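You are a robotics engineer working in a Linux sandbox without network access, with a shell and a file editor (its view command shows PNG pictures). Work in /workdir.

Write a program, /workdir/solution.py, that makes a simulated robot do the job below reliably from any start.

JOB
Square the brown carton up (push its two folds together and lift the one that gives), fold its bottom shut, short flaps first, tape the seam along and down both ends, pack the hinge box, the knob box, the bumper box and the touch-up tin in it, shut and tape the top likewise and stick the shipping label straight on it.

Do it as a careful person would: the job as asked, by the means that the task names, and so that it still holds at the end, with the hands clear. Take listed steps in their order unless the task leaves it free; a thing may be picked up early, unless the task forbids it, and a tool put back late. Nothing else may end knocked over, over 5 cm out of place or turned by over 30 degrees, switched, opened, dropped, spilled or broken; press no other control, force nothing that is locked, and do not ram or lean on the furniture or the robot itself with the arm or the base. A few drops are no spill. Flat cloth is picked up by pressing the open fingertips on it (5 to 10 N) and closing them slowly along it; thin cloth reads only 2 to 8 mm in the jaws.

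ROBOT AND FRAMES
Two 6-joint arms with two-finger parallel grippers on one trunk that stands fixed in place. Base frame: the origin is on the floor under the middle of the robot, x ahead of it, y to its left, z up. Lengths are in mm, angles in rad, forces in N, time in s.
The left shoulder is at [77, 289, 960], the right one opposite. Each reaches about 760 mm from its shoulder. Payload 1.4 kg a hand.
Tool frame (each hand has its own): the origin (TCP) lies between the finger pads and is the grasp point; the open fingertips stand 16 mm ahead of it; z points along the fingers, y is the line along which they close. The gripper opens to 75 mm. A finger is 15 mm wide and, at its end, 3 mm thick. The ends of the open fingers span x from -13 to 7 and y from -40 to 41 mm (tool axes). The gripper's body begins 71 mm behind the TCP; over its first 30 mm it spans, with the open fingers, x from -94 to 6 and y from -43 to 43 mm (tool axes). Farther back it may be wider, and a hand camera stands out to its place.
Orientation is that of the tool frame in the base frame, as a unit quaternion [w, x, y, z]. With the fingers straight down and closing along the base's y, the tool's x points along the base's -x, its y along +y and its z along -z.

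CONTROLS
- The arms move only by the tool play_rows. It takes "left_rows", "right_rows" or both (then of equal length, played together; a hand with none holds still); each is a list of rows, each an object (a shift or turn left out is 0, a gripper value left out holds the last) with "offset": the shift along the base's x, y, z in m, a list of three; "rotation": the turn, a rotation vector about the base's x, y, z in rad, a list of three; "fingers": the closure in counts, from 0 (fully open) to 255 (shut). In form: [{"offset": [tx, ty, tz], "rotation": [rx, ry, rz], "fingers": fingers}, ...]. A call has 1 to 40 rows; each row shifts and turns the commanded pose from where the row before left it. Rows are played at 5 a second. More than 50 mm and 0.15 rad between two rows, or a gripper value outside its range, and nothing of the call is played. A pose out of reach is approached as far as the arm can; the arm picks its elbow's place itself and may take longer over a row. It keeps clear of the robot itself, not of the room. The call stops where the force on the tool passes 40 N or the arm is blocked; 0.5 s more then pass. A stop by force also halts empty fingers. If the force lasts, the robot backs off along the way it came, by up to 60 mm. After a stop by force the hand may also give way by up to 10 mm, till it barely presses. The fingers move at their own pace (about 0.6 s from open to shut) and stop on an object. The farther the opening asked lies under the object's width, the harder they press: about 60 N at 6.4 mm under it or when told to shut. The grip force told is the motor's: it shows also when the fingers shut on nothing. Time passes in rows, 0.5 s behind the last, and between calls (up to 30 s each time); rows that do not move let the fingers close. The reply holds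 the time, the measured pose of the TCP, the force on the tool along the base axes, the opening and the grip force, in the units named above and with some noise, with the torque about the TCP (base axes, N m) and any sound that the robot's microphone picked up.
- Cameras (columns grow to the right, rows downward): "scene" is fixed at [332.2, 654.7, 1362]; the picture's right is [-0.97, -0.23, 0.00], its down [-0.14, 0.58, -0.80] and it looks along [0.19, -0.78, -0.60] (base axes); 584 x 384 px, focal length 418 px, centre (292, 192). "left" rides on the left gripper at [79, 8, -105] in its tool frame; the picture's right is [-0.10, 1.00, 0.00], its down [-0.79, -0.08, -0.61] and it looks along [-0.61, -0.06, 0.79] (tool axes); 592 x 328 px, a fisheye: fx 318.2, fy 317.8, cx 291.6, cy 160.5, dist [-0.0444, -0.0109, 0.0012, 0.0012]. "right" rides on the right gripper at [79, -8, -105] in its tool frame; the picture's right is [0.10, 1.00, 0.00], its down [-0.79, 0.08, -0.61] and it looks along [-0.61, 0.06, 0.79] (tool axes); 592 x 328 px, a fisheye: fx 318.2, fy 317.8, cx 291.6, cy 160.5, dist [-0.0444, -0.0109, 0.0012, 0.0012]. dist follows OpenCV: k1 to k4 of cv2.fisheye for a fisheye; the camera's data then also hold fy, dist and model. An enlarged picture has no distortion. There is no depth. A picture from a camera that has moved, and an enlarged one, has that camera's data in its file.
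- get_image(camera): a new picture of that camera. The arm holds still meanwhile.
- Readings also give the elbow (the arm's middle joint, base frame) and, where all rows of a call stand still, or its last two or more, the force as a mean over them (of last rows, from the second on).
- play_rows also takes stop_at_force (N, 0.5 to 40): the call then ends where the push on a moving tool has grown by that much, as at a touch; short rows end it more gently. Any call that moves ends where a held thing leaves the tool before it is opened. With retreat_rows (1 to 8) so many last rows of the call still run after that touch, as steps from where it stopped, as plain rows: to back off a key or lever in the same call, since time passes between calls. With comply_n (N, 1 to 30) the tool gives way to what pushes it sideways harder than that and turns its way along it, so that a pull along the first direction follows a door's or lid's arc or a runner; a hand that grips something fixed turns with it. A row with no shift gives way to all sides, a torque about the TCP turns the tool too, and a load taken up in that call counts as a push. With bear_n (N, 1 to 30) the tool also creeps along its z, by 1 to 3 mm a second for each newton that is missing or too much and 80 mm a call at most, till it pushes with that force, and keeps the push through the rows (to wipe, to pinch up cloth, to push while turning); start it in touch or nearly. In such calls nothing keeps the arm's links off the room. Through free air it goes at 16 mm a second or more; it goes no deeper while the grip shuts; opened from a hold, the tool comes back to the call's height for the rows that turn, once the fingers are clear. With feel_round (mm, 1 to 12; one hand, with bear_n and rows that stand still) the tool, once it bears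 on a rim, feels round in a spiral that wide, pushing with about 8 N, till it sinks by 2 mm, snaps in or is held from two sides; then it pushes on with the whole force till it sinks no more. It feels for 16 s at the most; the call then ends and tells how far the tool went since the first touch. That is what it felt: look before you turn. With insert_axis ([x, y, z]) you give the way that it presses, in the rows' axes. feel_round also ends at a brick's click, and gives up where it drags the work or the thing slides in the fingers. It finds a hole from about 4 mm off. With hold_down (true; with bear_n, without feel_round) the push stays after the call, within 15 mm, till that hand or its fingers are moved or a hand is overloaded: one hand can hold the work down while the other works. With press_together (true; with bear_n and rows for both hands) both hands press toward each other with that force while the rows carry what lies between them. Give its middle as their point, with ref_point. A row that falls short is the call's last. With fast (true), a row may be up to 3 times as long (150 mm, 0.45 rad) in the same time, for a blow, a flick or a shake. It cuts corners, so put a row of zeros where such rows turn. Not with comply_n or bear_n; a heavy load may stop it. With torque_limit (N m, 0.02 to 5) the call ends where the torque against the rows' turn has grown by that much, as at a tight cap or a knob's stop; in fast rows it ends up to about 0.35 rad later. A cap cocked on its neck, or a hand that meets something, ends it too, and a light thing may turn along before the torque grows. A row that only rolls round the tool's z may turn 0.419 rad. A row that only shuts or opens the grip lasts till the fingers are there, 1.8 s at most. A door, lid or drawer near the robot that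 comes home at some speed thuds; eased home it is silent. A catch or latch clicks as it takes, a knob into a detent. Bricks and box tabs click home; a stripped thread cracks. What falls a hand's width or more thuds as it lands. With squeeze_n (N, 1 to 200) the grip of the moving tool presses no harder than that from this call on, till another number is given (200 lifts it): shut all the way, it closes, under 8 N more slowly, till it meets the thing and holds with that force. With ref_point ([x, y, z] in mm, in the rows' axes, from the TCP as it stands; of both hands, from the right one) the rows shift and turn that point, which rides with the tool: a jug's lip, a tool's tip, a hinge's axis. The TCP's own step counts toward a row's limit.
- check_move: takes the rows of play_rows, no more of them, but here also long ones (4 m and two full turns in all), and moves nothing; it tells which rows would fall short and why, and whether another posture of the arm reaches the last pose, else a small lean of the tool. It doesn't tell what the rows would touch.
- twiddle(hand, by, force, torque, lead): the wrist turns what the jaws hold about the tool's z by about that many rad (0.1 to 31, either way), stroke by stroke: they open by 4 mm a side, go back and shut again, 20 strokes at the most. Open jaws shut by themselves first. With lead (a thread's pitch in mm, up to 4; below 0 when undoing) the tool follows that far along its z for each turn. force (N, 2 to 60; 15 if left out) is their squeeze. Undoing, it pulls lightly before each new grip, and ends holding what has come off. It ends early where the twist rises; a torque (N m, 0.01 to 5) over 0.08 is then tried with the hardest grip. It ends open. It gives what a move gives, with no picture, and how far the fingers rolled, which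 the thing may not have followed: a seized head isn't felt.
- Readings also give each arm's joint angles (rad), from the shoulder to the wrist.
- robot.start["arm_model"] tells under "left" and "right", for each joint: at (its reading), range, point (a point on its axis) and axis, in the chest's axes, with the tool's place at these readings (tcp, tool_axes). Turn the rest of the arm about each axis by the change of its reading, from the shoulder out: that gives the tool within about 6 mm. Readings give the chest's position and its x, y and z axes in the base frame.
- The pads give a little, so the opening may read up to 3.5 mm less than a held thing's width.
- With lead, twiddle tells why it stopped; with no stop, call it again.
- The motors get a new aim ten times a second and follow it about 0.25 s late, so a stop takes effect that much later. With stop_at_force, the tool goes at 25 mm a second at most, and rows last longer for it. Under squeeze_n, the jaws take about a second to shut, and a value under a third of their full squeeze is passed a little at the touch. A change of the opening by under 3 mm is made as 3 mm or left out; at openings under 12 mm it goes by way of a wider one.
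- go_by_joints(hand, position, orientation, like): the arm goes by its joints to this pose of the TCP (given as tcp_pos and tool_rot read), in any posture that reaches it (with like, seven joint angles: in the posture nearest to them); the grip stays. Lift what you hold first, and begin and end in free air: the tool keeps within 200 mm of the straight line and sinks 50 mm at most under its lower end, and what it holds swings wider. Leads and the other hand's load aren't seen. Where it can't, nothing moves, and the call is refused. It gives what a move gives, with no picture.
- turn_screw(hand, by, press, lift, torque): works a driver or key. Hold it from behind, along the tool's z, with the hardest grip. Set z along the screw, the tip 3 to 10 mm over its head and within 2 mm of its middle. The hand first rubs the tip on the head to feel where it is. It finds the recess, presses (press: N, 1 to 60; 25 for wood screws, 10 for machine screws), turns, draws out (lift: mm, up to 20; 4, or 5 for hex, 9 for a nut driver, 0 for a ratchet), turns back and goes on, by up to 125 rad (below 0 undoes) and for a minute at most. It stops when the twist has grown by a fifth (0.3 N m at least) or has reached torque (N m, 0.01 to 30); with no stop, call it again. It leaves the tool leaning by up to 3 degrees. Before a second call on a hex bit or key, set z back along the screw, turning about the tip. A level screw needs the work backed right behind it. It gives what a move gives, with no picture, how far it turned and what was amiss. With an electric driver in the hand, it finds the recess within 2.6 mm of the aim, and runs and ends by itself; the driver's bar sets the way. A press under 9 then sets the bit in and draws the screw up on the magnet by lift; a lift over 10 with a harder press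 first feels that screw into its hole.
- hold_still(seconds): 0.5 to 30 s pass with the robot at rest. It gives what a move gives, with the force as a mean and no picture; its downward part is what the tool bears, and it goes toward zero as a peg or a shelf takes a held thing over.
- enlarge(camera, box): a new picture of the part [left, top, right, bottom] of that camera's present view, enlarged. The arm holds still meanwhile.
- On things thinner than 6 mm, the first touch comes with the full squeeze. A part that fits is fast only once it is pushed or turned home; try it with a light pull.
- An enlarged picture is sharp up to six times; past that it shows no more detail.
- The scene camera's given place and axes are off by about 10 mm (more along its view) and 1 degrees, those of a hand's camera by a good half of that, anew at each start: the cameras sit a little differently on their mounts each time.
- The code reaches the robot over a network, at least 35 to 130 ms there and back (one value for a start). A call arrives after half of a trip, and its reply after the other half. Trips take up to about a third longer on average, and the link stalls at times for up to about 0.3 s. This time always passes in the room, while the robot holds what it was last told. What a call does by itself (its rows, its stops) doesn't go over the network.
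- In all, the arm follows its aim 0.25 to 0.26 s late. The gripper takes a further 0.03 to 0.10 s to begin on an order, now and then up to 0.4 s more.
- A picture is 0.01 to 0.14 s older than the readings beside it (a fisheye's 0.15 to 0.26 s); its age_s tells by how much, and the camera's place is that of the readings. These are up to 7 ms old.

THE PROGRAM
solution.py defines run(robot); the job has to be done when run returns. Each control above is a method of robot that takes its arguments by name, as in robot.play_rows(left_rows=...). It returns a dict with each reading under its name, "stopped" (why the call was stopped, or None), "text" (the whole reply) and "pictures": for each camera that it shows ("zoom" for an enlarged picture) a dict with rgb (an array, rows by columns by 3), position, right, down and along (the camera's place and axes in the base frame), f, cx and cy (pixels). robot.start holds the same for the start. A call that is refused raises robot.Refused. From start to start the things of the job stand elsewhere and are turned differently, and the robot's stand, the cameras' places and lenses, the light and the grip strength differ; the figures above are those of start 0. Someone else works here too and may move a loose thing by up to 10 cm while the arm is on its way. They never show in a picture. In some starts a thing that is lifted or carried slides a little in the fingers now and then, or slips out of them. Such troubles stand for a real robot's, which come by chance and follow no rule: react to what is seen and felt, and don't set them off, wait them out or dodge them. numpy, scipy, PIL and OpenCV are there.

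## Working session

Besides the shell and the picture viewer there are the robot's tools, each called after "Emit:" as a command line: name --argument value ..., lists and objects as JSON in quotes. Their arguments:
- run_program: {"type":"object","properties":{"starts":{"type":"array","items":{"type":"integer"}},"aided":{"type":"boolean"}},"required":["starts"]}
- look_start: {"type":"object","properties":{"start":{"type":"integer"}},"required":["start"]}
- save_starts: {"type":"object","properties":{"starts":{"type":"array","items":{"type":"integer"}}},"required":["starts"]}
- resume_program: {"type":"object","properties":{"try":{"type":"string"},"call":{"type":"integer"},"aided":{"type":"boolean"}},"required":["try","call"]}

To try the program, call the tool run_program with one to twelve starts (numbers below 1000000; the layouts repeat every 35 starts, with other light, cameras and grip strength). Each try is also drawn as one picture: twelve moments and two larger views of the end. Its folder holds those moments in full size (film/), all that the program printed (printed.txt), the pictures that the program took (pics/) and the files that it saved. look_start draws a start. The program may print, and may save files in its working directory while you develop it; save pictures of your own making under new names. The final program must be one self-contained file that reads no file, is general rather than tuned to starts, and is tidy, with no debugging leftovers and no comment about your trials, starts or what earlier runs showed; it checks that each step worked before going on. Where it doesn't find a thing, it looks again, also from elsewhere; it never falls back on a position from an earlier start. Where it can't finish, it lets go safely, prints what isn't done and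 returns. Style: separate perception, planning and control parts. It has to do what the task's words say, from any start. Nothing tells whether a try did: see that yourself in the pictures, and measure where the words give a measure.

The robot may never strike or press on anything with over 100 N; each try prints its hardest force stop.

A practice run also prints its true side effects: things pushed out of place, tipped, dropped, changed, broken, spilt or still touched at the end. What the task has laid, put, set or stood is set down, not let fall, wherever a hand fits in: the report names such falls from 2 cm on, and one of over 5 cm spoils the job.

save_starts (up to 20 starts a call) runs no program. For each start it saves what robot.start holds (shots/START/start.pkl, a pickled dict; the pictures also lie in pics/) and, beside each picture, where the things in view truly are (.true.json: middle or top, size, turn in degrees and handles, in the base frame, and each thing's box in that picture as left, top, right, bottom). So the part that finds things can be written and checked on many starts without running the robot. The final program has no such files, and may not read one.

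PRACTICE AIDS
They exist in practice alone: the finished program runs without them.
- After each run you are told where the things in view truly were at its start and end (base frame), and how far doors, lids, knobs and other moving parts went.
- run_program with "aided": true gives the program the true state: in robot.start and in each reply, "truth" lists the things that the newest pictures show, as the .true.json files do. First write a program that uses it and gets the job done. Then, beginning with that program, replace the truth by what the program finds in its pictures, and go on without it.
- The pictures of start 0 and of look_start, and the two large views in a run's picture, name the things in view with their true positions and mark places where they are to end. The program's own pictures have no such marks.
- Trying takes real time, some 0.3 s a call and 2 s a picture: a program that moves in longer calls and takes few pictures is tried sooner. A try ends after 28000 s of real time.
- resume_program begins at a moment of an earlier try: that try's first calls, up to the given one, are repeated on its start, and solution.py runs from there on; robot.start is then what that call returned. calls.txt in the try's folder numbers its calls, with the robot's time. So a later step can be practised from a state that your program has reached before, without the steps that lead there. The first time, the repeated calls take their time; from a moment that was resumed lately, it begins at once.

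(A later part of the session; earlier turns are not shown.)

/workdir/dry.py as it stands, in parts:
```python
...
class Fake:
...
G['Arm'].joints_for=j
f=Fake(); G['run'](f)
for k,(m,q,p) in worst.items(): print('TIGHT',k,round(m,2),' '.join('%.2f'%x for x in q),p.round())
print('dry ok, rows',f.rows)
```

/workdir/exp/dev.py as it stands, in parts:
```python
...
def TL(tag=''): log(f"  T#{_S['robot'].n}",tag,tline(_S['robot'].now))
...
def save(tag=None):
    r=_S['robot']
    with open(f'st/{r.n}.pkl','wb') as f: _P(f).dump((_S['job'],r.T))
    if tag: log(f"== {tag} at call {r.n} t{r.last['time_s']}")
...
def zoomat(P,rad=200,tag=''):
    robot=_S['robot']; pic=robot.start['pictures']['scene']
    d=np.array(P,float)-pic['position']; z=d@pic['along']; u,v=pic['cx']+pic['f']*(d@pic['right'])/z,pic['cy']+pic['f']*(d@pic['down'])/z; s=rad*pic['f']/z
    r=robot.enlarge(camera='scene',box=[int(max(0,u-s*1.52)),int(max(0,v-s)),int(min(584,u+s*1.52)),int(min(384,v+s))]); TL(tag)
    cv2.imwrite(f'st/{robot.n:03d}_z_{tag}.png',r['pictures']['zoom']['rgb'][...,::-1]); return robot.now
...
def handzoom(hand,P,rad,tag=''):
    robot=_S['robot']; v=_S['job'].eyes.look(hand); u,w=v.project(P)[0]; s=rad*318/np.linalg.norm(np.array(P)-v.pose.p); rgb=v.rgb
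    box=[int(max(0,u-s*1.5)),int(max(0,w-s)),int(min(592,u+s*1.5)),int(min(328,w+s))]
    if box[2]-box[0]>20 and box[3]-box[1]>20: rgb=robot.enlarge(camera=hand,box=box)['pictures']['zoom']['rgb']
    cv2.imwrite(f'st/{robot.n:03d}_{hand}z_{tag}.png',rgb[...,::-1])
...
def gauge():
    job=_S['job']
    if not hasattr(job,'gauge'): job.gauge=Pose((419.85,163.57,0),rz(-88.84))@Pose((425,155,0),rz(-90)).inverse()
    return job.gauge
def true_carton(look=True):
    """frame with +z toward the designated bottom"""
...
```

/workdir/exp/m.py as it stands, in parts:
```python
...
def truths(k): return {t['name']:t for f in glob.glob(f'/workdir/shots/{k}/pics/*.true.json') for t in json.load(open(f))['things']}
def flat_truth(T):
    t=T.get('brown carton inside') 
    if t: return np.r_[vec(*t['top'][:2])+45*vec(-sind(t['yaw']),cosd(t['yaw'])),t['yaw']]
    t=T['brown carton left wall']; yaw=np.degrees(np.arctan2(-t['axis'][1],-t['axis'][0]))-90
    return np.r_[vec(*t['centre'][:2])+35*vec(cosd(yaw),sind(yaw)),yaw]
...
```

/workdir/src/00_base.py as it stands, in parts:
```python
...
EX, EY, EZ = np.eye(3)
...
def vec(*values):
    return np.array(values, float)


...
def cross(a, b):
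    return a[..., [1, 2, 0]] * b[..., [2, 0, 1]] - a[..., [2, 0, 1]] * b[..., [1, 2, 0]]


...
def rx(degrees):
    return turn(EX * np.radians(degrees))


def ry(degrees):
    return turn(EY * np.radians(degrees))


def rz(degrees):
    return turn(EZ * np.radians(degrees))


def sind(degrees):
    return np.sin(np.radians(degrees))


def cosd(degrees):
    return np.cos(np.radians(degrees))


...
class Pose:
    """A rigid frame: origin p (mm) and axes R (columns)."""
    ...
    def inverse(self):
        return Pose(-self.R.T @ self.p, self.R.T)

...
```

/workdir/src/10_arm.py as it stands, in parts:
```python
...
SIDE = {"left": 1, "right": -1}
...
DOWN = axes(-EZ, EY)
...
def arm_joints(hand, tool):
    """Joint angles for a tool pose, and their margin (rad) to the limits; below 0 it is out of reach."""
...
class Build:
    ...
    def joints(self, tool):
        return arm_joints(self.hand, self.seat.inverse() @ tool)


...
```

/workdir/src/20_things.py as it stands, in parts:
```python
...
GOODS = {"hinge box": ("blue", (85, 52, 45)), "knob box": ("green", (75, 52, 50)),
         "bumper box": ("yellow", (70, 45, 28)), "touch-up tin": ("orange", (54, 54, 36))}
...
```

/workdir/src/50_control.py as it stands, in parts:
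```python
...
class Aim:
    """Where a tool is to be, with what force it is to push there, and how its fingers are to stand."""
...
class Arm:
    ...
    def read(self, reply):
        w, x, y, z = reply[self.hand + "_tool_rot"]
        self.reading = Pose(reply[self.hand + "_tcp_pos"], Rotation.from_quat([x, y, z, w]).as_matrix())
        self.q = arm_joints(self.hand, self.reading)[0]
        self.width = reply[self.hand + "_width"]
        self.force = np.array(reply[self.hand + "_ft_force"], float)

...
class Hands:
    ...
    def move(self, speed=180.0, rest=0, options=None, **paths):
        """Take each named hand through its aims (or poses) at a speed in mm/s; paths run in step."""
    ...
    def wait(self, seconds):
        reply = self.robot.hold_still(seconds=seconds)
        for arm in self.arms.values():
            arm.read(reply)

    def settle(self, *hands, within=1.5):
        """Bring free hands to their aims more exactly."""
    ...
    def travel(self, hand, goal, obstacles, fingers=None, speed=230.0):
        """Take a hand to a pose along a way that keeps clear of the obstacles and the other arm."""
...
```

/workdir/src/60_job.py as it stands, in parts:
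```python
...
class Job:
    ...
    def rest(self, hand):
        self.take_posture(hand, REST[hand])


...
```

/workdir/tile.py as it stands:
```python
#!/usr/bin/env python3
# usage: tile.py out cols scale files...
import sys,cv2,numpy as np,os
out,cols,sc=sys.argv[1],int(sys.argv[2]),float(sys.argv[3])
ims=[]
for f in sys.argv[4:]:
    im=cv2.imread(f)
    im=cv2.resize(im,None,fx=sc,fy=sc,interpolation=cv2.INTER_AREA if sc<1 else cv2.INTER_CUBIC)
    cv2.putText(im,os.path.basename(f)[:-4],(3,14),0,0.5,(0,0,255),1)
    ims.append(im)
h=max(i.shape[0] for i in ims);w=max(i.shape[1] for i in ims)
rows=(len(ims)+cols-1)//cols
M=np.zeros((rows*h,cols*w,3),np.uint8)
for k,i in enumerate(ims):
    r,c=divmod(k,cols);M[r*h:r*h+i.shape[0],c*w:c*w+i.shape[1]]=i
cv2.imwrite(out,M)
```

View /workdir/v/a.png

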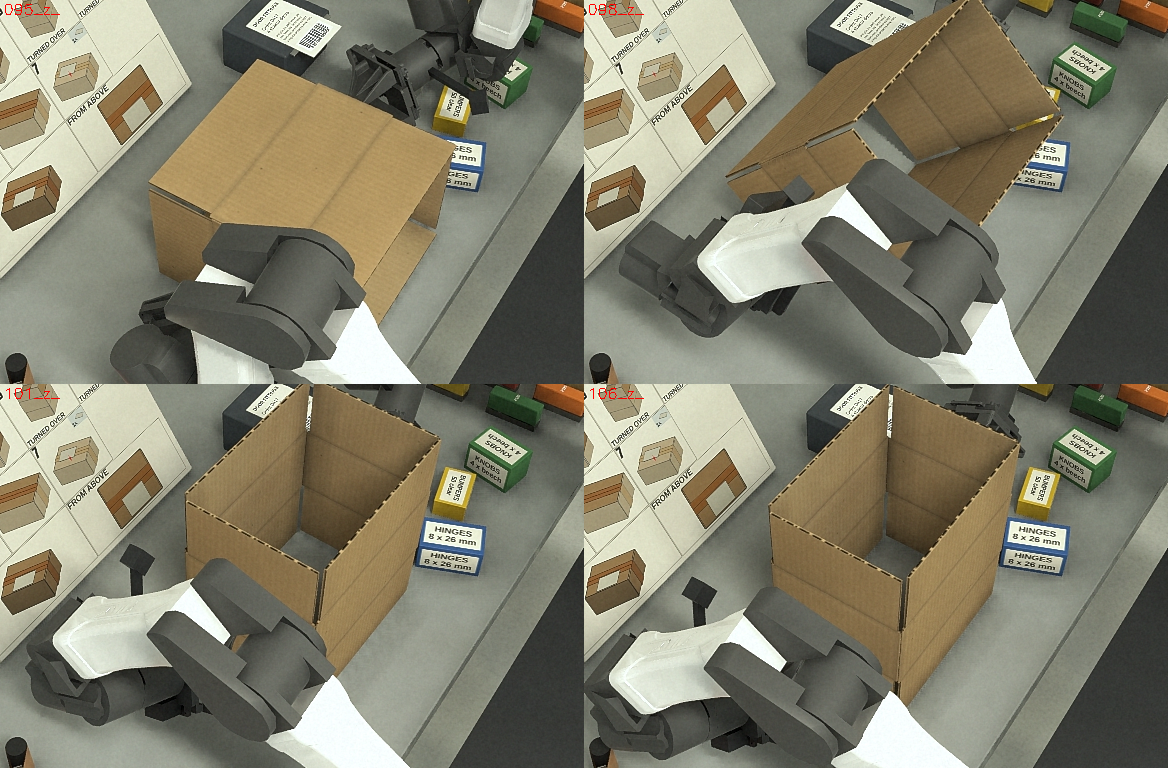

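```bash
cd /workdir; for d in runs/01[0-9]_* runs/02[0-2]_*; do echo $d $(grep -c gun_at $d/solution.py 2>/dev/null) $(ls $d/*.png $d/st/*.png 2>/dev/null | wc -l); done; du -sh runs; df -h /workdir | tail -1; cat exp/e10.py exp/e11.py
```

```text
runs/010_start8 0 1
runs/011_start34 0 1
runs/011_start9 0 1
runs/012_start8 0 7
runs/013_start8 0 7
runs/014_start8 0 1
runs/015_start8 0 7
runs/016_start8 0 8
runs/017_start8 2 16
runs/018_start8 1 5
runs/019_start8 1 2
runs/020_start8 2 6
runs/021_start8 1 7
runs/022_start8 1 4
411M	runs
/dev/vda        252G  2.0G   80G   3% /
def lying(robot):
    c=robot.T['brown carton']; R=rz(c['yaw']+90); return Pose(vec(c['centre'][0],c['centre'][1],740)+120*R[:,1],R)
def run(robot):
    robot,H=setup(robot); Z=lambda: zoomat(robot,[430,50,850],250)
    L=lying(robot)
    def fork(a,force=(0,0,0),out=0.,drop=None):
        tilt=np.interp(a,(15,70,100,150),(14,10,42,24)); R=rx(tilt)@ry(-np.interp(a,(60,150),(0,25)))@DOWN
        r=172-np.interp(a,(15,50,90,150),(0,10,20,19)); w=np.interp(a,(90,105),(0,36))
        P=vec(0,-240-r*cosd(a)-2*sind(a),r*sind(a))
        return Aim(L@at_tip(P+w/2*R[:,1]-out*R[:,2],R),L.R@vec(*force),w)
    def stop(f,tilt=45,dy=0,dz=0): return Aim(L@at_tip([0,5+dy,dz],rx(-tilt)@DOWN),L.R@vec(0,-f*0.6,-(5+f*0.2)*(dz==0)),0)
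    H.move(left=stop(0,10,18,80))
    H.move(left=stop(0,10,18,1),speed=60)
    H.move(left=stop(0,10,-45,1),speed=50)
    H.move(left=stop(0,40,-40,0),speed=100); Z(); L=lying(robot)
    a=fork(0); H.move(right=Aim(a.pose.shifted([0,-15,90]),fingers=0),left=stop(0,42))
    H.move(right=Aim(a.pose.shifted([0,-15,0]),(0,0,-2)),speed=60)
    H.move(left=stop(8,42),right=[fork(0),fork(0,(0,8,0))],speed=50)
    H.move(right=fork(11,(0,8,0)),speed=50); Z()
    for f in (14,14,18,18,8):
        H.move(left=stop(f,42),right=fork(11,(0,f,0)),speed=50,rest=4); log(tline(robot.now))
    H.move(right=[fork(a,(0,5*cosd(a)+2*sind(a),min(0,2*cosd(a)-4*sind(a)))) for a in range(20,101,10)],speed=60); Z()
    H.move(right=fork(105,(0,0,-5)),speed=60); log(tline(robot.now))
    if not globals().get('DRY') and robot.T['left wall']['now']<90: return
    H.move(left=[stop(0,50,50,50),Aim(L@at_tip([-30,130,170],rx(-30)@ry(-20)@DOWN))],speed=80); Z()
    H.move(right=[fork(a,(0,4*cosd(a)+1,-5)) for a in (115,125,135,146)],speed=60); Z()
    H.move(right=[fork(a,(0,0,-f)) for a,f in ((135,4),(120,3),(105,2),(90,0))]+[fork(85,out=50)],speed=60); Z()
def lying(robot):
    c=robot.T['brown carton']; R=rz(c['yaw']+90); return Pose(vec(c['centre'][0],c['centre'][1],740)+120*R[:,1],R)
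def run(robot):
    robot,H=setup(robot)
    def th():
        T=robot.now
        return T['left wall']['now'] if 'left wall' in T else 180-T['back wall']['now']
    def stop(f,tilt=45,dy=0,dz=0): return Aim(L@at_tip([0,5+dy,dz],rx(-tilt)@DOWN),L.R@vec(0,-f*0.6,-(5+f*0.2)*(dz==0)),0)
    def K(h,f,tilt,dy=0): return Aim(L@at_tip([0,-np.sqrt(414**2-h*h)-dy,h],rx(tilt)@DOWN),L.R@vec(0,f,-f*h/414),0)
    for f,tr,tl in ((8,14,42),(14,14,42),(20,14,42),(8,28,42),(14,28,42),(8,3,42),(14,3,42),(8,14,15),(14,14,15),(14,28,15),(14,14,28),(20,20,28)):
        robot.get_image(camera='scene'); L=lying(robot); out=[th()]
        H.move(left=stop(0,tl,3,1),right=K(0,0,tr,6),speed=100)
        H.move(left=[stop(0,tl),stop(f,tl)],right=[K(0,0,tr),K(0,f,tr)],speed=80)
        for h in range(15,106,15):
            H.move(right=K(h,f,tr),speed=60); out.append(th())
            if th()>6: break
        log('RES',f,tr,tl,out,'tilt',robot.T['brown carton']['tilt'])
        H.move(left=stop(2,tl),right=K(h,2,tr),speed=150); H.move(right=[K(0,0,tr),K(0,0,tr,10)],speed=80)
        if th()>2.2:
            H.move(left=[stop(0,15,10,30),stop(0,15,-170,30),Aim(stop(0,15,-170,12).pose,(0,0,-5)),stop(0,15,-170,35),stop(0,15,15,35),stop(0,15,15,1)],speed=150)
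```

```bash
cd /workdir; ls runs/017_start8 runs/018_start8 runs/019_start8 runs/020_start8; ./tile.py v/a.png 3 0.9 $(ls runs/017_start8/*.png | grep -v film | sed -n '1p;2p;4p;5p;6p;7p;9p;11p;14p')
```

```text
runs/017_start8:
calls.txt
film
film.png
log.txt
pics
printed.txt
solution.py
st

runs/018_start8:
calls.txt
film
film.png
log.txt
pics
printed.txt
solution.py
st

runs/019_start8:
calls.txt
film
film.png
log.txt
pics
printed.txt
solution.py
st

runs/020_start8:
calls.txt
film
film.png
log.txt
pics
printed.txt
solution.py
stTraceback (most recent call last):
  File "/workdir/./tile.py", line 11, in <module>
    h=max(i.shape[0] for i in ims);w=max(i.shape[1] for i in ims)
ValueError: max() iterable argument is empty
```

View /workdir/v/a.png

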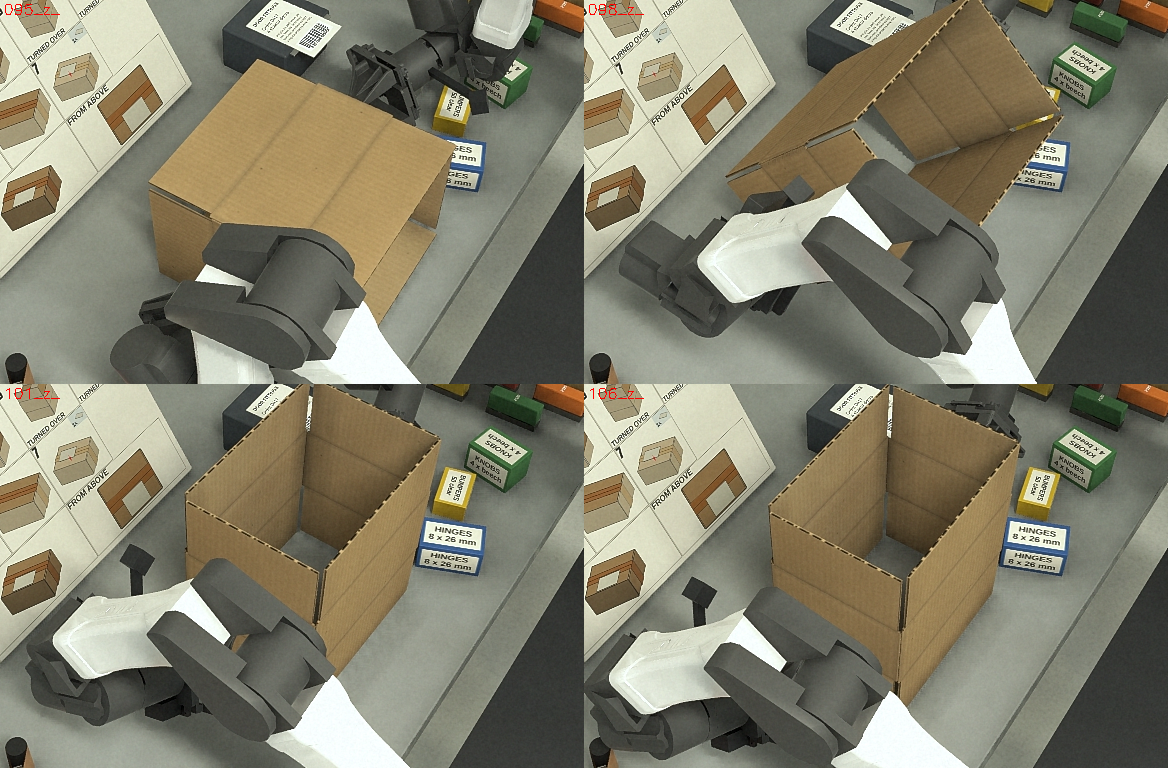

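```bash
cd /workdir; ls runs/017_start8/st/*.png runs/020_start8/st/*.png| xargs -n1 basename | tr '\n' ' '; ./tile.py v/a.png 3 0.8 $(ls runs/017_start8/st/*.png | sed -n '1p;3p;4p;5p;6p;7p;10p;11p;14p')
```

```text
004_z_.png 006_z_.png 008_z_.png 009_left_.png 011_z_.png 013_z_.png 014_left_.png 016_z_.png 018_z_.png 020_z_.png 022_z_.png 024_z_.png 025_left_.png 027_z_.png 028_left_.png 013_z_.png 018_z_.png 023_z_.png 028_z_.png 033_z_.png 
```

View /workdir/v/a.png

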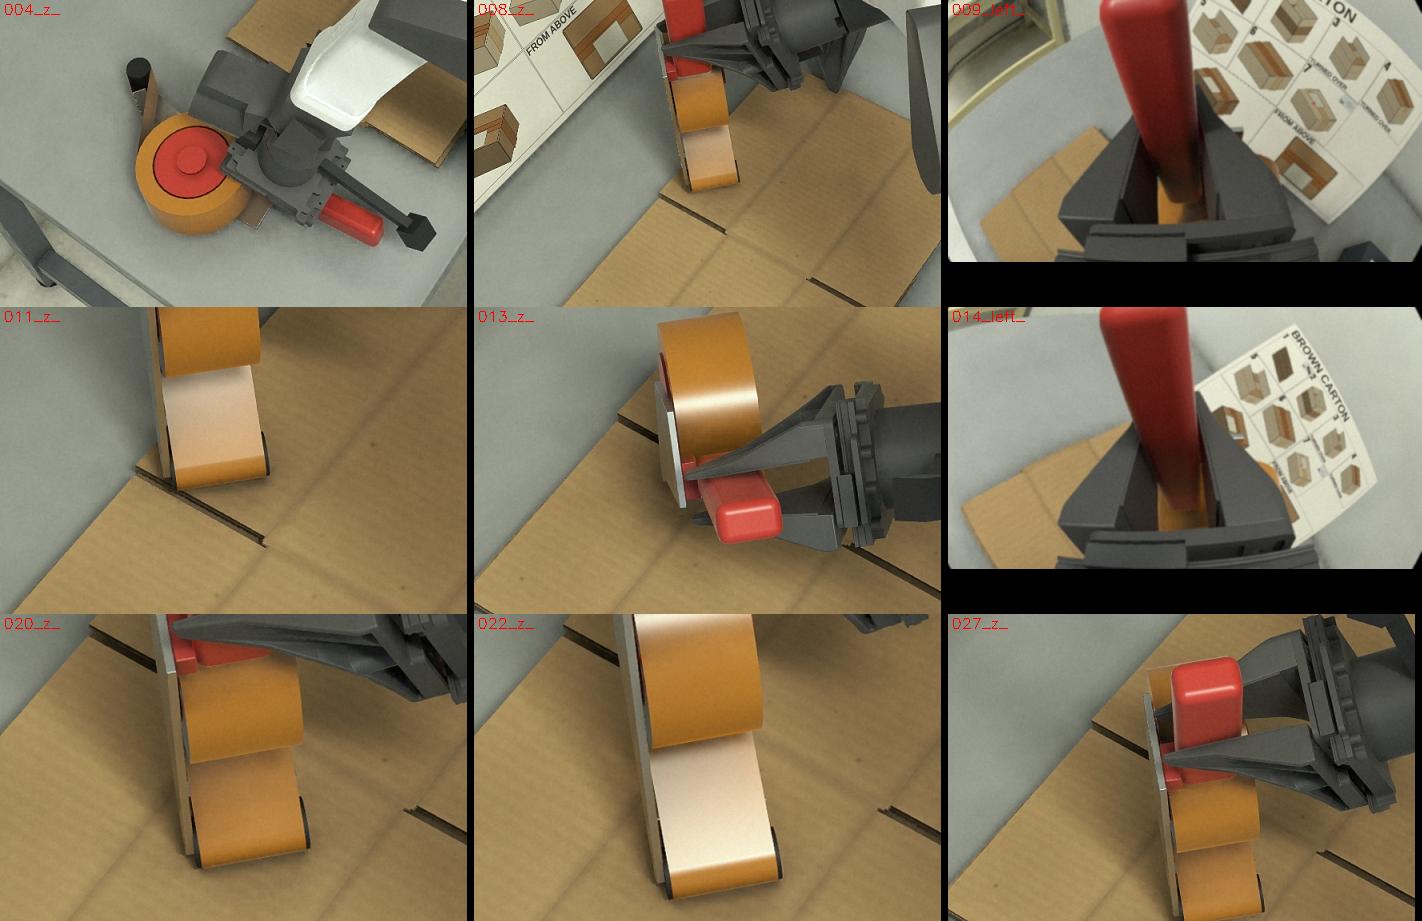

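```bash
cd /workdir
python3 - <<'E'
s=open('dry.py').read()
s=s.replace("f=Fake();","""gaps={}
cf=G['Arm'].command_for
def c(self,aim):
    r=cf(self,aim); H=S['job'].hands
    sp=[G['placed'](a.build.seat,G['arm_spheres'](a.hand,a.build.joints(a.aim.pose)[0],a.width,a.held)) for a in H.arms.values()]
    g=G['sphere_gap'](*sp); k=S['robot'].n+1
    if g<10: gaps[k]=min(g,gaps.get(k,99))
    return r
G['Arm'].command_for=c
f=Fake();""").replace("print('dry ok","print('GAPS',{k:round(g) for k,g in gaps.items()})\nprint('dry ok")
open('dry.py','w').write(s)
E
cat > exp/e17.py <<'E'
def main(robot,job,H):
    Z=lambda t='': zoomat([430,10,900],190,t)
    C=true_carton(); B=Pose(C.p,rz(C.yaw+90))
    job.obstacles['carton']=(C,(248,178,275))
    for h in SIDE: H[h].contact=vec(-1,0,16)
    def flap(a,r=62,out=0,f=0):
        res={}
        for h,s in SIDE.items():
            up=vec(0,-s*sind(a),cosd(a)); n=vec(0,s*cosd(a),sind(a)); t=np.interp(a,(0,90,135),(55,20,5))
            P=vec(0,s*121.8,47)+r*up+(3+out)*n
            res[h]=Aim(B@Pose(P,rx(-s*t)@rz(-s*90)@DOWN)@Pose(-H[h].contact),B.R@(-f*n))
        return res
    def go(aa,**k): c=[flap(a,**k) for a in aa]; H.move(**{h:[x[h] for x in c] for h in SIDE},speed=90,rest=1); TL(str(aa[-1]))
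    for h in SIDE: job.travel(h,flap(0,out=20)[h].pose,0)
    H.settle('left','right',within=3); Z()
    go(range(0,91,15)); Z(); go(range(75,9,-15)); H.wait(3); TL()
    go(range(30,91,15)); H.wait(10); go(range(75,9,-15)); H.wait(3); TL()
    go(range(30,91,15)); H.wait(30); H.wait(30); go(range(75,9,-15)); H.wait(3); TL(); save('short90')
    go(range(30,106,15)); go([120]); go([135]); Z(); H.wait(8); go(range(120,29,-15)); H.wait(3); TL(); true_carton(); Z(); save('short135')
    job.rest('right')
    G=gauge()@Pose((444,402,769),rz(5))
    for P,R in (((125,-25),ry(-38)@DOWN),((125,-25),rz(-70)@ry(-68)@DOWN)):
        M=H.left.build.mount; cam=Pose(R=R@M.R); cam.p=G((*P,20))-170*cam.R[:,2]
        job.travel('left',cam@M.inverse(),75); H.settle('left'); handzoom('left',G((*P,20)),55)
        pickle.dump(robot.pic['zoom'],open(f'st/zoom{robot.n}.pkl','wb'))
E
./mk e17 031_start8 106
```

```text
TIGHT (141, 'left') -0.23 -0.56 1.62 0.24 1.77 0.45 -2.08 [545. 441. 769.]
TIGHT (143, 'left') -0.23 -0.56 1.62 0.24 1.77 0.45 -2.08 [545. 441. 769.]
TIGHT (144, 'left') -0.23 -0.56 1.62 0.24 1.77 0.45 -2.08 [545. 441. 769.]
TIGHT (145, 'left') -0.23 -0.56 1.62 0.24 1.77 0.45 -2.08 [545. 441. 769.]
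GAPS {111: 9, 115: 9, 119: 9, 124: -10, 125: -33, 126: -49, 129: -43}
dry ok, rows 230
```

```bash
cd /workdir; sed -i 's/rx(-s\*t)@rz(-s\*90)@DOWN/rx(-s*t)@ry(np.interp(a,(0,90,135),(-15,0,5)))@DOWN/; s/P=vec(0,s\*121.8,47)/P=vec(-35,s*121.8,47)/; s/for P,R in .*/for P,R in (((125,-25),ry(-38)@DOWN),):/; s/-170\*cam/-200*cam/' exp/e17.py; ./mk e17 031_start8 106
```

```text
GAPS {}
dry ok, rows 164
```

Emit:
resume_program --try "031_start8" --call 106 --aided true

```text
start 8: the program ran to its end; ended at 310 s after 37 calls; force stops 0; side effects: parcel gun is still touched; picture: runs/032_start8/film.png
truly, at the start (base frame, mm): brown carton middle [425.0, 155.0, 742.0], turned -90.0 degrees; hinge box middle [325.0, -199.0, 762.0], turned -158.0 degrees; brown carton inside top [380.0, 155.0, 828.0], turned -90.0 degrees; knob box middle [343.0, -383.0, 765.0], turned -12.0 degrees; bumper box middle [368.0, -297.0, 754.0], turned 104.0 degrees; touch-up tin middle [454.0, -314.0, 758.0], turned -143.0 degrees; shipping label middle [615.0, -260.0, 815.0], turned -90.0 degrees; brown carton front bottom flap middle [331.0, 155.0, 742.0], turned to 0.0 degrees (shut 90.0, open 0.0); brown carton left bottom flap middle [335.0, 190.0, 749.0], turned to 0.0 degrees (shut 90.0, open 0.0); brown carton back bottom flap middle [331.0, -15.0, 752.0], turned to 0.0 degrees (shut 90.0, open 0.0); brown carton left wall middle [425.0, 190.0, 749.0], turned to 2.0 degrees (shut 90.0, open 0.0); brown carton back wall middle [425.0, -15.0, 752.0], turned to 178.0 degrees (shut 90.0, open 0.0); brown carton front top flap middle [519.0, 155.0, 742.0], turned to 0.0 degrees (shut 90.0, open 0.0); brown carton left top flap middle [515.0, 190.0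, 749.0], turned to 0.0 degrees (shut 90.0, open 0.0); brown carton back top flap middle [519.0, -15.0, 752.0], turned to 0.0 degrees (shut 90.0, open 0.0); red tape gun middle [444.0, 402.0, 769.0], turned 5.0 degrees
truly, at the end (base frame, mm): brown carton middle [342.0, 5.0, 876.0], turned -90.0 degrees; hinge box middle [325.0, -199.0, 762.0], turned -158.0 degrees; brown carton inside top [429.0, 5.0, 921.0], turned -90.0 degrees; knob box middle [343.0, -383.0, 765.0], turned -12.0 degrees; bumper box middle [368.0, -297.0, 754.0], turned 104.0 degrees; touch-up tin middle [454.0, -314.0, 758.0], turned -143.0 degrees; shipping label middle [615.0, -260.0, 815.0], turned -90.0 degrees; red tape gun middle [458.0, 441.0, 769.0], turned 17.0 degrees; brown carton left top flap middle [429.0, 123.0, 787.0], turned to -0.0 degrees (shut 90.0, open 0.0); brown carton left wall middle [429.0, 123.0, 876.0], turned to 87.7 degrees (shut 90.0, open 0.0); brown carton right wall middle [429.0, -120.0, 876.0], turned to 87.7 degrees (shut 90.0, open 0.0); brown carton right bottom flap middle [430.0, -78.0, 933.0], turned to 76.4 degrees (shut 90.0, open 0.0); brown carton left bottom flap middle [427.0, 82.0, 935.0], turned to 74.6 degrees (shut 90.0, open 0.0); brown carton front bottom flap middle [342.0, 5.0, 970.0], turned to -0.1 degrees (shut 90.0, open 0.0); green profile block middle [370.0, -500.0, 761.0], turned -90.0 degrees; brown carton right top flap middle [429.0, -120.0, 787.0], turned to -0.0 degrees (shut 90.0, open 0.0)
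truly, parts that move: brown carton front bottom flap turns from 90 (shut) to 0 (open) degrees: 0 at the start, -0.1 to 0.1 on the way, -0.1 at the end; brown carton left bottom flap turns from 90 (shut) to 0 (open) degrees: 0 at the start, 0 to 124.1 on the way, 74.6 at the end; brown carton back bottom flap turns from 90 (shut) to 0 (open) degrees: 0 at the start, -0.4 to 0 on the way, -0.3 at the end; brown carton left wall turns from 90 (shut) to 0 (open) degrees: 2 at the start, 2 to 91.2 on the way, 87.7 at the end; brown carton back wall turns from 90 (shut) to 0 (open) degrees: 178 at the start, 88.8 to 178 on the way, 92.3 at the end; brown carton front top flap turns from 90 (shut) to 0 (open) degrees: 0 at the start, 0 to 2.2 on the way, 2.2 at the end; brown carton left top flap turns from 90 (shut) to 0 (open) degrees: 0 at the start, 0 to 0 on the way, -0 at the end; brown carton back top flap turns from 90 (shut) to 0 (open) degrees: 0 at the start, 0 to 0.2 on the way, 0.2 at the end
```

```bash
cd /workdir; W=150 ./last 'T#|STOP|TEXT|==|ERR|  C' 3 0.8
```

```text
runs/032_start8/
  C [428.3  10.8 876.3] x [   0.9 -100.     0. ] z [ -0.1  -0.  100. ] BBF=0 LBF=-0 RBF=-0 BTF=0 LTF=-0 RTF=-0 BW=90 LW=90 RW=90 C=[343.0, 3.0, 876.0]
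  T#112  BBF=0 FBF=0 LBF=-0 RBF=-0 LTF=-0 RTF=-0 BW=90 LW=90 RW=90 C=[343.0, 3.0, 876.0] yaw -91.0 tilt 90
  T#113 90 BBF=0 FBF=0 LBF=82 RBF=84 LTF=-0 RTF=-0 BW=90 LW=90 RW=90 C=[353.0, 5.0, 876.0] yaw -91.0 tilt 90
  T#114  BBF=0 FBF=0 LBF=82 RBF=84 LTF=-0 RTF=-0 BW=90 LW=90 RW=90 C=[353.0, 5.0, 876.0] yaw -91.0 tilt 90
  T#115 15 BBF=0 FBF=0 LBF=41 RBF=42 LTF=-0 RTF=-0 BW=92 LW=88 RW=88 C=[349.0, 4.0, 876.0] yaw -90.0 tilt 90
  T#116  BBF=0 FBF=0 LBF=41 RBF=42 LTF=-0 RTF=-0 BW=92 LW=88 RW=88 C=[349.0, 4.0, 876.0] yaw -90.0 tilt 90
  T#117 90 BBF=0 FBF=0 LBF=82 RBF=84 LTF=-0 RTF=-0 BW=92 LW=88 RW=88 C=[350.0, 4.0, 876.0] yaw -90.0 tilt 90
  T#119 15 BBF=0 FBF=0 LBF=47 RBF=49 LTF=-0 RTF=-0 BW=92 LW=88 RW=88 C=[348.0, 4.0, 876.0] yaw -90.0 tilt 90
  T#120  BBF=0 FBF=0 LBF=47 RBF=49 LTF=-0 RTF=-0 BW=92 LW=88 RW=88 C=[348.0, 4.0, 876.0] yaw -90.0 tilt 90
  T#121 90 BBF=0 FBF=0 LBF=82 RBF=85 LTF=-0 RTF=-0 BW=92 LW=88 RW=88 C=[348.0, 4.0, 876.0] yaw -90.0 tilt 90
  T#124 15 BBF=0 FBF=0 LBF=48 RBF=50 LTF=-0 RTF=-0 BW=92 LW=88 RW=88 C=[346.0, 4.0, 876.0] yaw -90.0 tilt 90
  T#125  BBF=0 FBF=0 LBF=48 RBF=50 LTF=-0 RTF=-0 BW=92 LW=88 RW=88 C=[346.0, 4.0, 876.0] yaw -90.0 tilt 90
== short90 at call 125 t277.8
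  T#126 105 BBF=-0 FBF=-0 LBF=95 RBF=99 LTF=-0 RTF=-0 BW=92 LW=88 RW=88 C=[346.0, 4.0, 876.0] yaw -90.0 tilt 90
  T#127 120 BBF=-0 FBF=-0 LBF=110 RBF=114 LTF=-0 RTF=-0 BW=92 LW=88 RW=88 C=[346.0, 4.0, 876.0] yaw -90.0 tilt 90
  T#128 135 FBF=-0 LBF=124 RBF=127 FTF=2 LTF=-0 RTF=-0 BW=92 LW=88 RW=88 C=[346.0, 4.0, 876.0] yaw -90.0 tilt 90
  T#129  FBF=-0 LBF=124 RBF=127 FTF=2 LTF=-0 RTF=-0 BW=92 LW=88 RW=88 C=[346.0, 4.0, 876.0] yaw -90.0 tilt 90
  T#131 30 BBF=-0 FBF=-0 LBF=75 RBF=76 LTF=-0 RTF=-0 BW=92 LW=88 RW=88 C=[342.0, 5.0, 876.0] yaw -90.0 tilt 90
  T#132  BBF=-0 FBF=-0 LBF=75 RBF=76 LTF=-0 RTF=-0 BW=92 LW=88 RW=88 C=[342.0, 5.0, 876.0] yaw -90.0 tilt 90
  C [427.   10.2 876.3] x [   2. -100.    0.] z [  0.   0. 100.] BBF=-0 FBF=-0 LBF=75 RBF=76 LTF=-0 RTF=-0 BW=92 LW=88 RW=88 C=[342.0, 5.0, 876.0] yaw
  T#134  BBF=-0 FBF=-0 LBF=75 RBF=76 LTF=-0 RTF=-0 BW=92 LW=88 RW=88 C=[342.0, 5.0, 876.0] yaw -90.0 tilt 90
== short135 at call 134 t299.2
```

View /workdir/v/a.png

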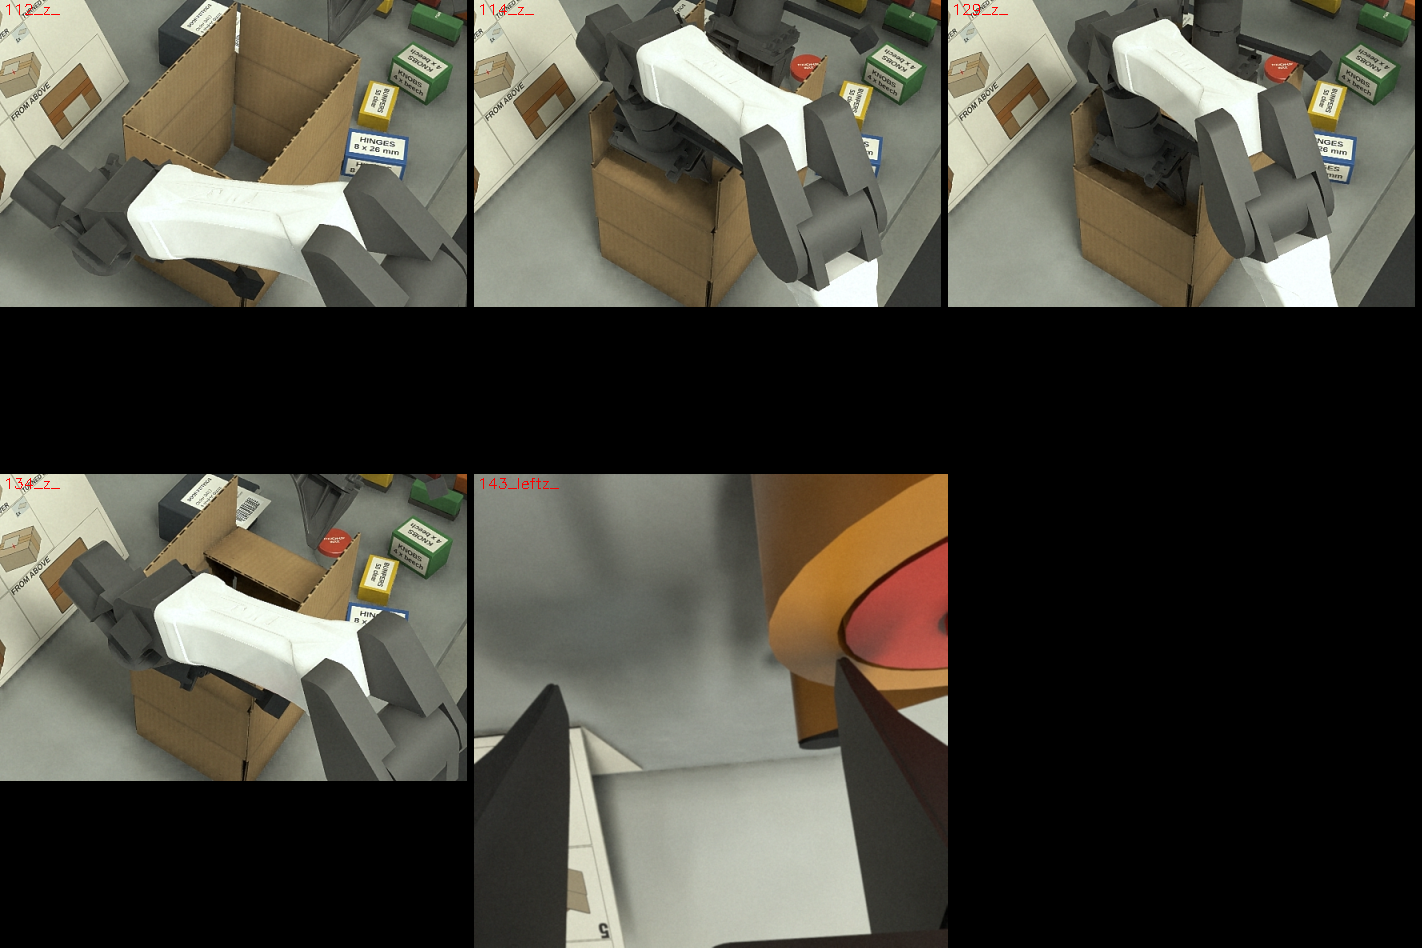

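```bash
cd /workdir
./tile.py v/a.png 3 0.85 runs/018_start8/st/*.png runs/019_start8/st/*.png
```

```text
(no output)
```

View /workdir/v/a.png

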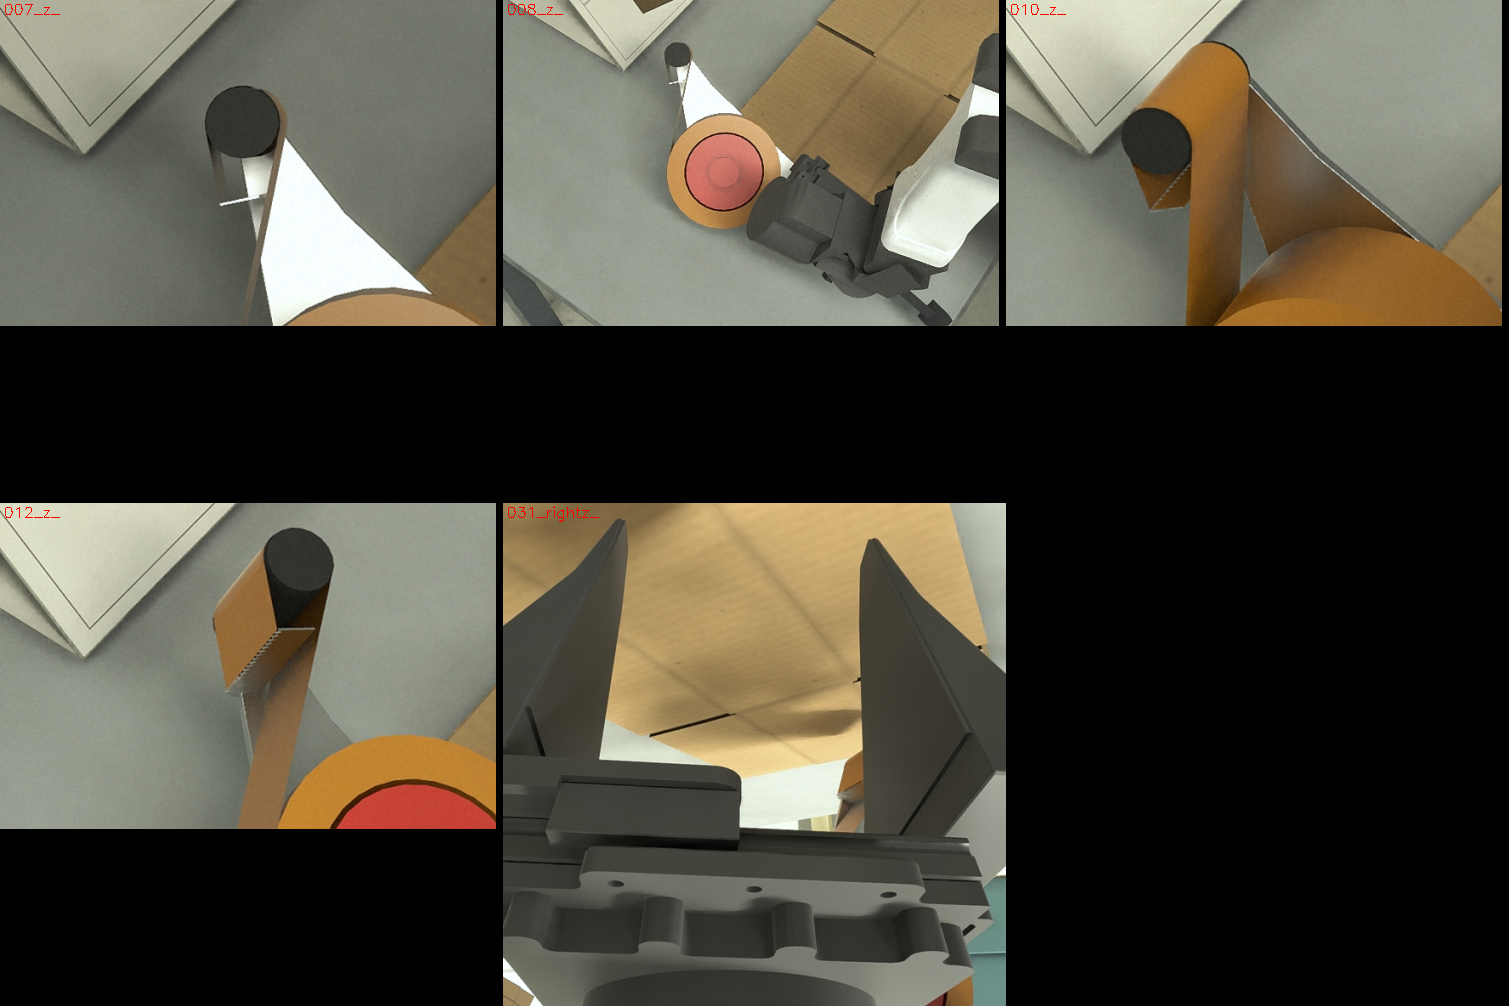

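```bash
cd /workdir; cat > exp/s6.py <<'E'
exec(open('/workdir/exp/m.py').read())
ROL=vec(141,-50,0)
def gun_at(P,d,psi):
    gx=-(cosd(psi)*d+sind(psi)*EZ); gy=-sind(psi)*d+cosd(psi)*EZ
    R=np.column_stack([gx,gy,np.cross(gx,gy)]); return Pose(P-R@ROL,R)
KEY=[(-136,-50,90),(-130,10,85),(0,12,65),(128,12,45),(136,-50,45),(136,-50,62)]
for beta in (-40,-20,0,20,35,50,65,80):
  for gx in (-60,-125):
    T=Pose((gx,-16,-3),ry(-beta)@DOWN)
    pick=[round(arm_joints('left',Pose((x,y,769),rz(5))@T)[1],2) for x,y in ((394,400),(444,402),(540,420))]
    out=[]
    for top in (929,847):
      for x in (400,480):
        best=[]
        for y in range(-100,301,50):
          for az in range(-180,180,10):
            d=rz(az)[:,0]; m=9
            for s,h,psi in KEY:
                m=min(m,arm_joints('left',gun_at(vec(x,y,top+h)+s*d,d,psi)@T)[1])
                if m<-0.3: break
            best.append((round(m,2),y,az))
        out.append('%.2f y%d az%d'%max(best))
    print(beta,gx,' '.join(map(str,pick)),'|',' | '.join(out))
E
time python3 exp/s6.py; python3 - <<'E'
exec(open('/workdir/exp/m.py').read())
for k in range(35):
    T=truths(k); g=T.get('red tape gun')
    try: f=flat_truth(T).round()
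    except: f=None
    print(k,f,g and (g['centre'][:2],g['yaw']), *[n[:3]+str([int(v) for v in T[n]['centre'][:2]]) for n in list(GOODS)+['shipping label'] if n in T])
E
```

```text
-40 -60 0.1 -0.19 -0.57 | -0.31 y-50 az100 | -0.30 y250 az150 | -0.31 y50 az110 | -0.31 y100 az110
-40 -125 0.34 0.16 -0.42 | -0.30 y50 az110 | -0.31 y300 az150 | -0.31 y0 az100 | -0.31 y-50 az90
-20 -60 0.55 0.39 -0.17 | -0.31 y-100 az90 | -0.30 y50 az110 | -0.31 y-100 az90 | -0.30 y200 az140
-20 -125 0.73 0.6 0.25 | -0.30 y150 az110 | -0.31 y150 az140 | -0.31 y-100 az90 | -0.30 y100 az130
0 -60 0.98 0.89 0.38 | -0.53 y250 az20 | -0.62 y300 az20 | -0.34 y300 az0 | -0.31 y300 az20
0 -125 0.68 0.9 0.81 | -0.86 y300 az20 | -0.88 y300 az20 | -0.43 y250 az20 | -0.55 y300 az20
20 -60 0.6 0.81 0.94 | 0.01 y300 az150 | -0.13 y250 az140 | 0.03 y200 az140 | -0.11 y150 az130
20 -125 0.34 0.54 0.97 | -0.25 y50 az110 | -0.27 y250 az140 | -0.20 y150 az130 | -0.13 y300 az150
35 -60 0.34 0.54 0.98 | -0.23 y100 az120 | -0.21 y200 az130 | -0.01 y200 az140 | -0.11 y250 az140
35 -125 0.1 0.28 0.68 | -0.30 y250 az120 | -0.30 y150 az110 | -0.30 y250 az120 | -0.28 y300 az150
50 -60 0.12 0.31 0.72 | -0.30 y-50 az80 | -0.31 y200 az100 | -0.28 y150 az130 | -0.24 y300 az150
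50 -125 -0.12 0.06 0.45 | -0.30 y100 az100 | -0.30 y50 az0 | -0.30 y100 az120 | -0.30 y100 az-30
65 -60 -0.38 -0.07 0.33 | -0.30 y150 az-30 | -0.30 y300 az110 | -0.30 y300 az170 | -0.30 y300 az110
65 -125 -1.16 -0.53 0.1 | -0.30 y50 az-20 | -0.30 y300 az110 | -0.30 y150 az-40 | -0.30 y300 az110
80 -60 -1.14 -0.77 -0.24 | -0.30 y250 az-40 | -0.30 y-100 az-10 | -0.30 y300 az170 | -0.30 y200 az-70
80 -125 -2.76 -1.27 -0.56 | -0.32 y150 az10 | -0.32 y200 az20 | -0.30 y300 az-50 | -0.32 y300 az120
0 [475. 155. -90.] None hin[370, -215] kno[487, -203] bum[526, -333] tou[624, -376] shi[665, -260]
1 [414. 207. -80.] None hin[363, -149] kno[392, -285] bum[626, -260] tou[396, -381] shi[644, -140]
2 [ 406.  230. -100.] None hin[303, -149] kno[581, -60] bum[452, -286] tou[343, -253] shi[632, -204]
3 [ 465.  141. -103.] None hin[415, -220] kno[307, -166] bum[368, -339] tou[559, -402] shi[603, -248]
4 [436. 285. -91.] None hin[661, 69] kno[325, -275] bum[569, -33] tou[426, -254] shi[664, -146]
5 [ 496.  195. -106.] None hin[342, -330] kno[496, -353] bum[572, -178] tou[665, -100] shi[665, -210]
6 [525. 205. -90.] None hin[398, -164] kno[624, -304] bum[534, -143] tou[565, -229] shi[715, -210]
7 [ 421.  194. -104.] None hin[390, -149] kno[534, -113] bum[337, -381] tou[407, -282] shi[531, -333]
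8 [425. 155. -90.] ([444.0, 402.0], 5.0) hin[325, -199] kno[343, -383] bum[368, -297] tou[454, -314] shi[615, -260]
9 [413. 203. -86.] None hin[447, -140] kno[557, -145] bum[562, -360] tou[389, -241] shi[693, -214]
10 [420. 219. -75.] None hin[343, -146] kno[453, -341] bum[481, -135] tou[457, -232] shi[676, -267]
11 [425. 205. -90.] None hin[580, -326] kno[464, -151] bum[601, -64] tou[342, -342] shi[615, -210]
12 [375. 205. -90.] ([394.0, 452.0], 5.0) hin[384, -140] kno[246, -306] bum[578, -13] tou[439, -305] shi[565, -210]
13 [435. 148. -81.] None hin[390, -180] kno[338, -271] bum[499, -214] tou[434, -313] shi[624, -183]
14 [525. 105. -90.] None hin[575, -438] kno[442, -261] bum[561, -321] tou[714, -90] shi[715, -310]
15 [ 444.   98. -117.] None hin[470, -348] kno[356, -307] bum[571, -119] tou[267, -326] shi[613, -241]
16 [425. 205. -90.] None hin[337, -120] kno[299, -332] bum[463, -212] tou[276, -219] shi[615, -210]
17 [457. 155. -89.] None hin[476, -197] kno[567, -355] bum[702, -87] tou[372, -322] shi[665, -210]
18 [505. 252. -95.] None hin[411, -233] kno[634, -291] bum[481, -88] tou[603, -154] shi[769, -168]
19 [486. 171. -83.] None hin[335, -154] kno[402, -302] bum[523, -165] tou[393, -387] shi[613, -248]
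20 [372. 198. -80.] ([468.0, 454.0], 12.0) hin[393, -162] kno[392, -357] bum[603, -41] tou[603, 62] shi[641, -207]
21 [435. 286. -12.] None hin[595, 6] kno[492, -90] bum[387, 12] tou[601, -130] shi[709, -84]
22 [496. 302. -92.] None hin[423, -132] kno[522, -55] bum[737, -73] tou[513, -281] shi[660, -196]
23 [425. 155. -90.] None hin[470, -238] kno[313, -402] bum[612, -104] tou[495, -385] shi[615, -260]
24 [ 508.  333. -101.] None hin[492, -31] kno[416, -205] bum[583, -232] tou[607, -121] shi[756, -130]
25 [ 443.  196. -102.] None hin[341, -150] kno[317, -294] bum[453, -165] tou[420, -259] shi[600, -188]
26 [ 339.   41. -100.] None hin[475, -230] kno[270, -336] bum[269, -457] tou[589, -216] shi[481, -411]
27 [415. 209. -62.] None hin[472, -150] kno[355, -258] bum[581, -160] tou[470, -270] shi[667, -198]
28 [503. 199. -72.] None hin[601, -407] kno[575, -127] bum[569, -233] tou[494, -345] shi[775, -266]
29 [333.  79.   5.] None hin[403, -323] kno[277, -330] bum[605, -409] tou[419, -182] shi[521, -299]
30 [305.  66. -73.] None hin[405, -286] kno[298, -416] bum[601, -123] tou[396, -403] shi[521, -417]
31 [ 504.  267. -106.] None hin[495, -125] kno[382, -194] bum[631, -40] tou[630, -286] shi[715, -171]
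32 [456. 199. -86.] None hin[508, -151] kno[369, -141] bum[606, -339] tou[477, -362] shi[726, -201]
33 [ 477.  172. -113.] None hin[373, -181] kno[472, -236] bum[588, -369] tou[388, -373] shi[664, -202]
34 [425. 155. -90.] None hin[325, -193] kno[382, -297] bum[625, -124] tou[510, -313] shi[615, -260]
real	0m5.385s
user	0m4.779s
sys	0m0.124s
```

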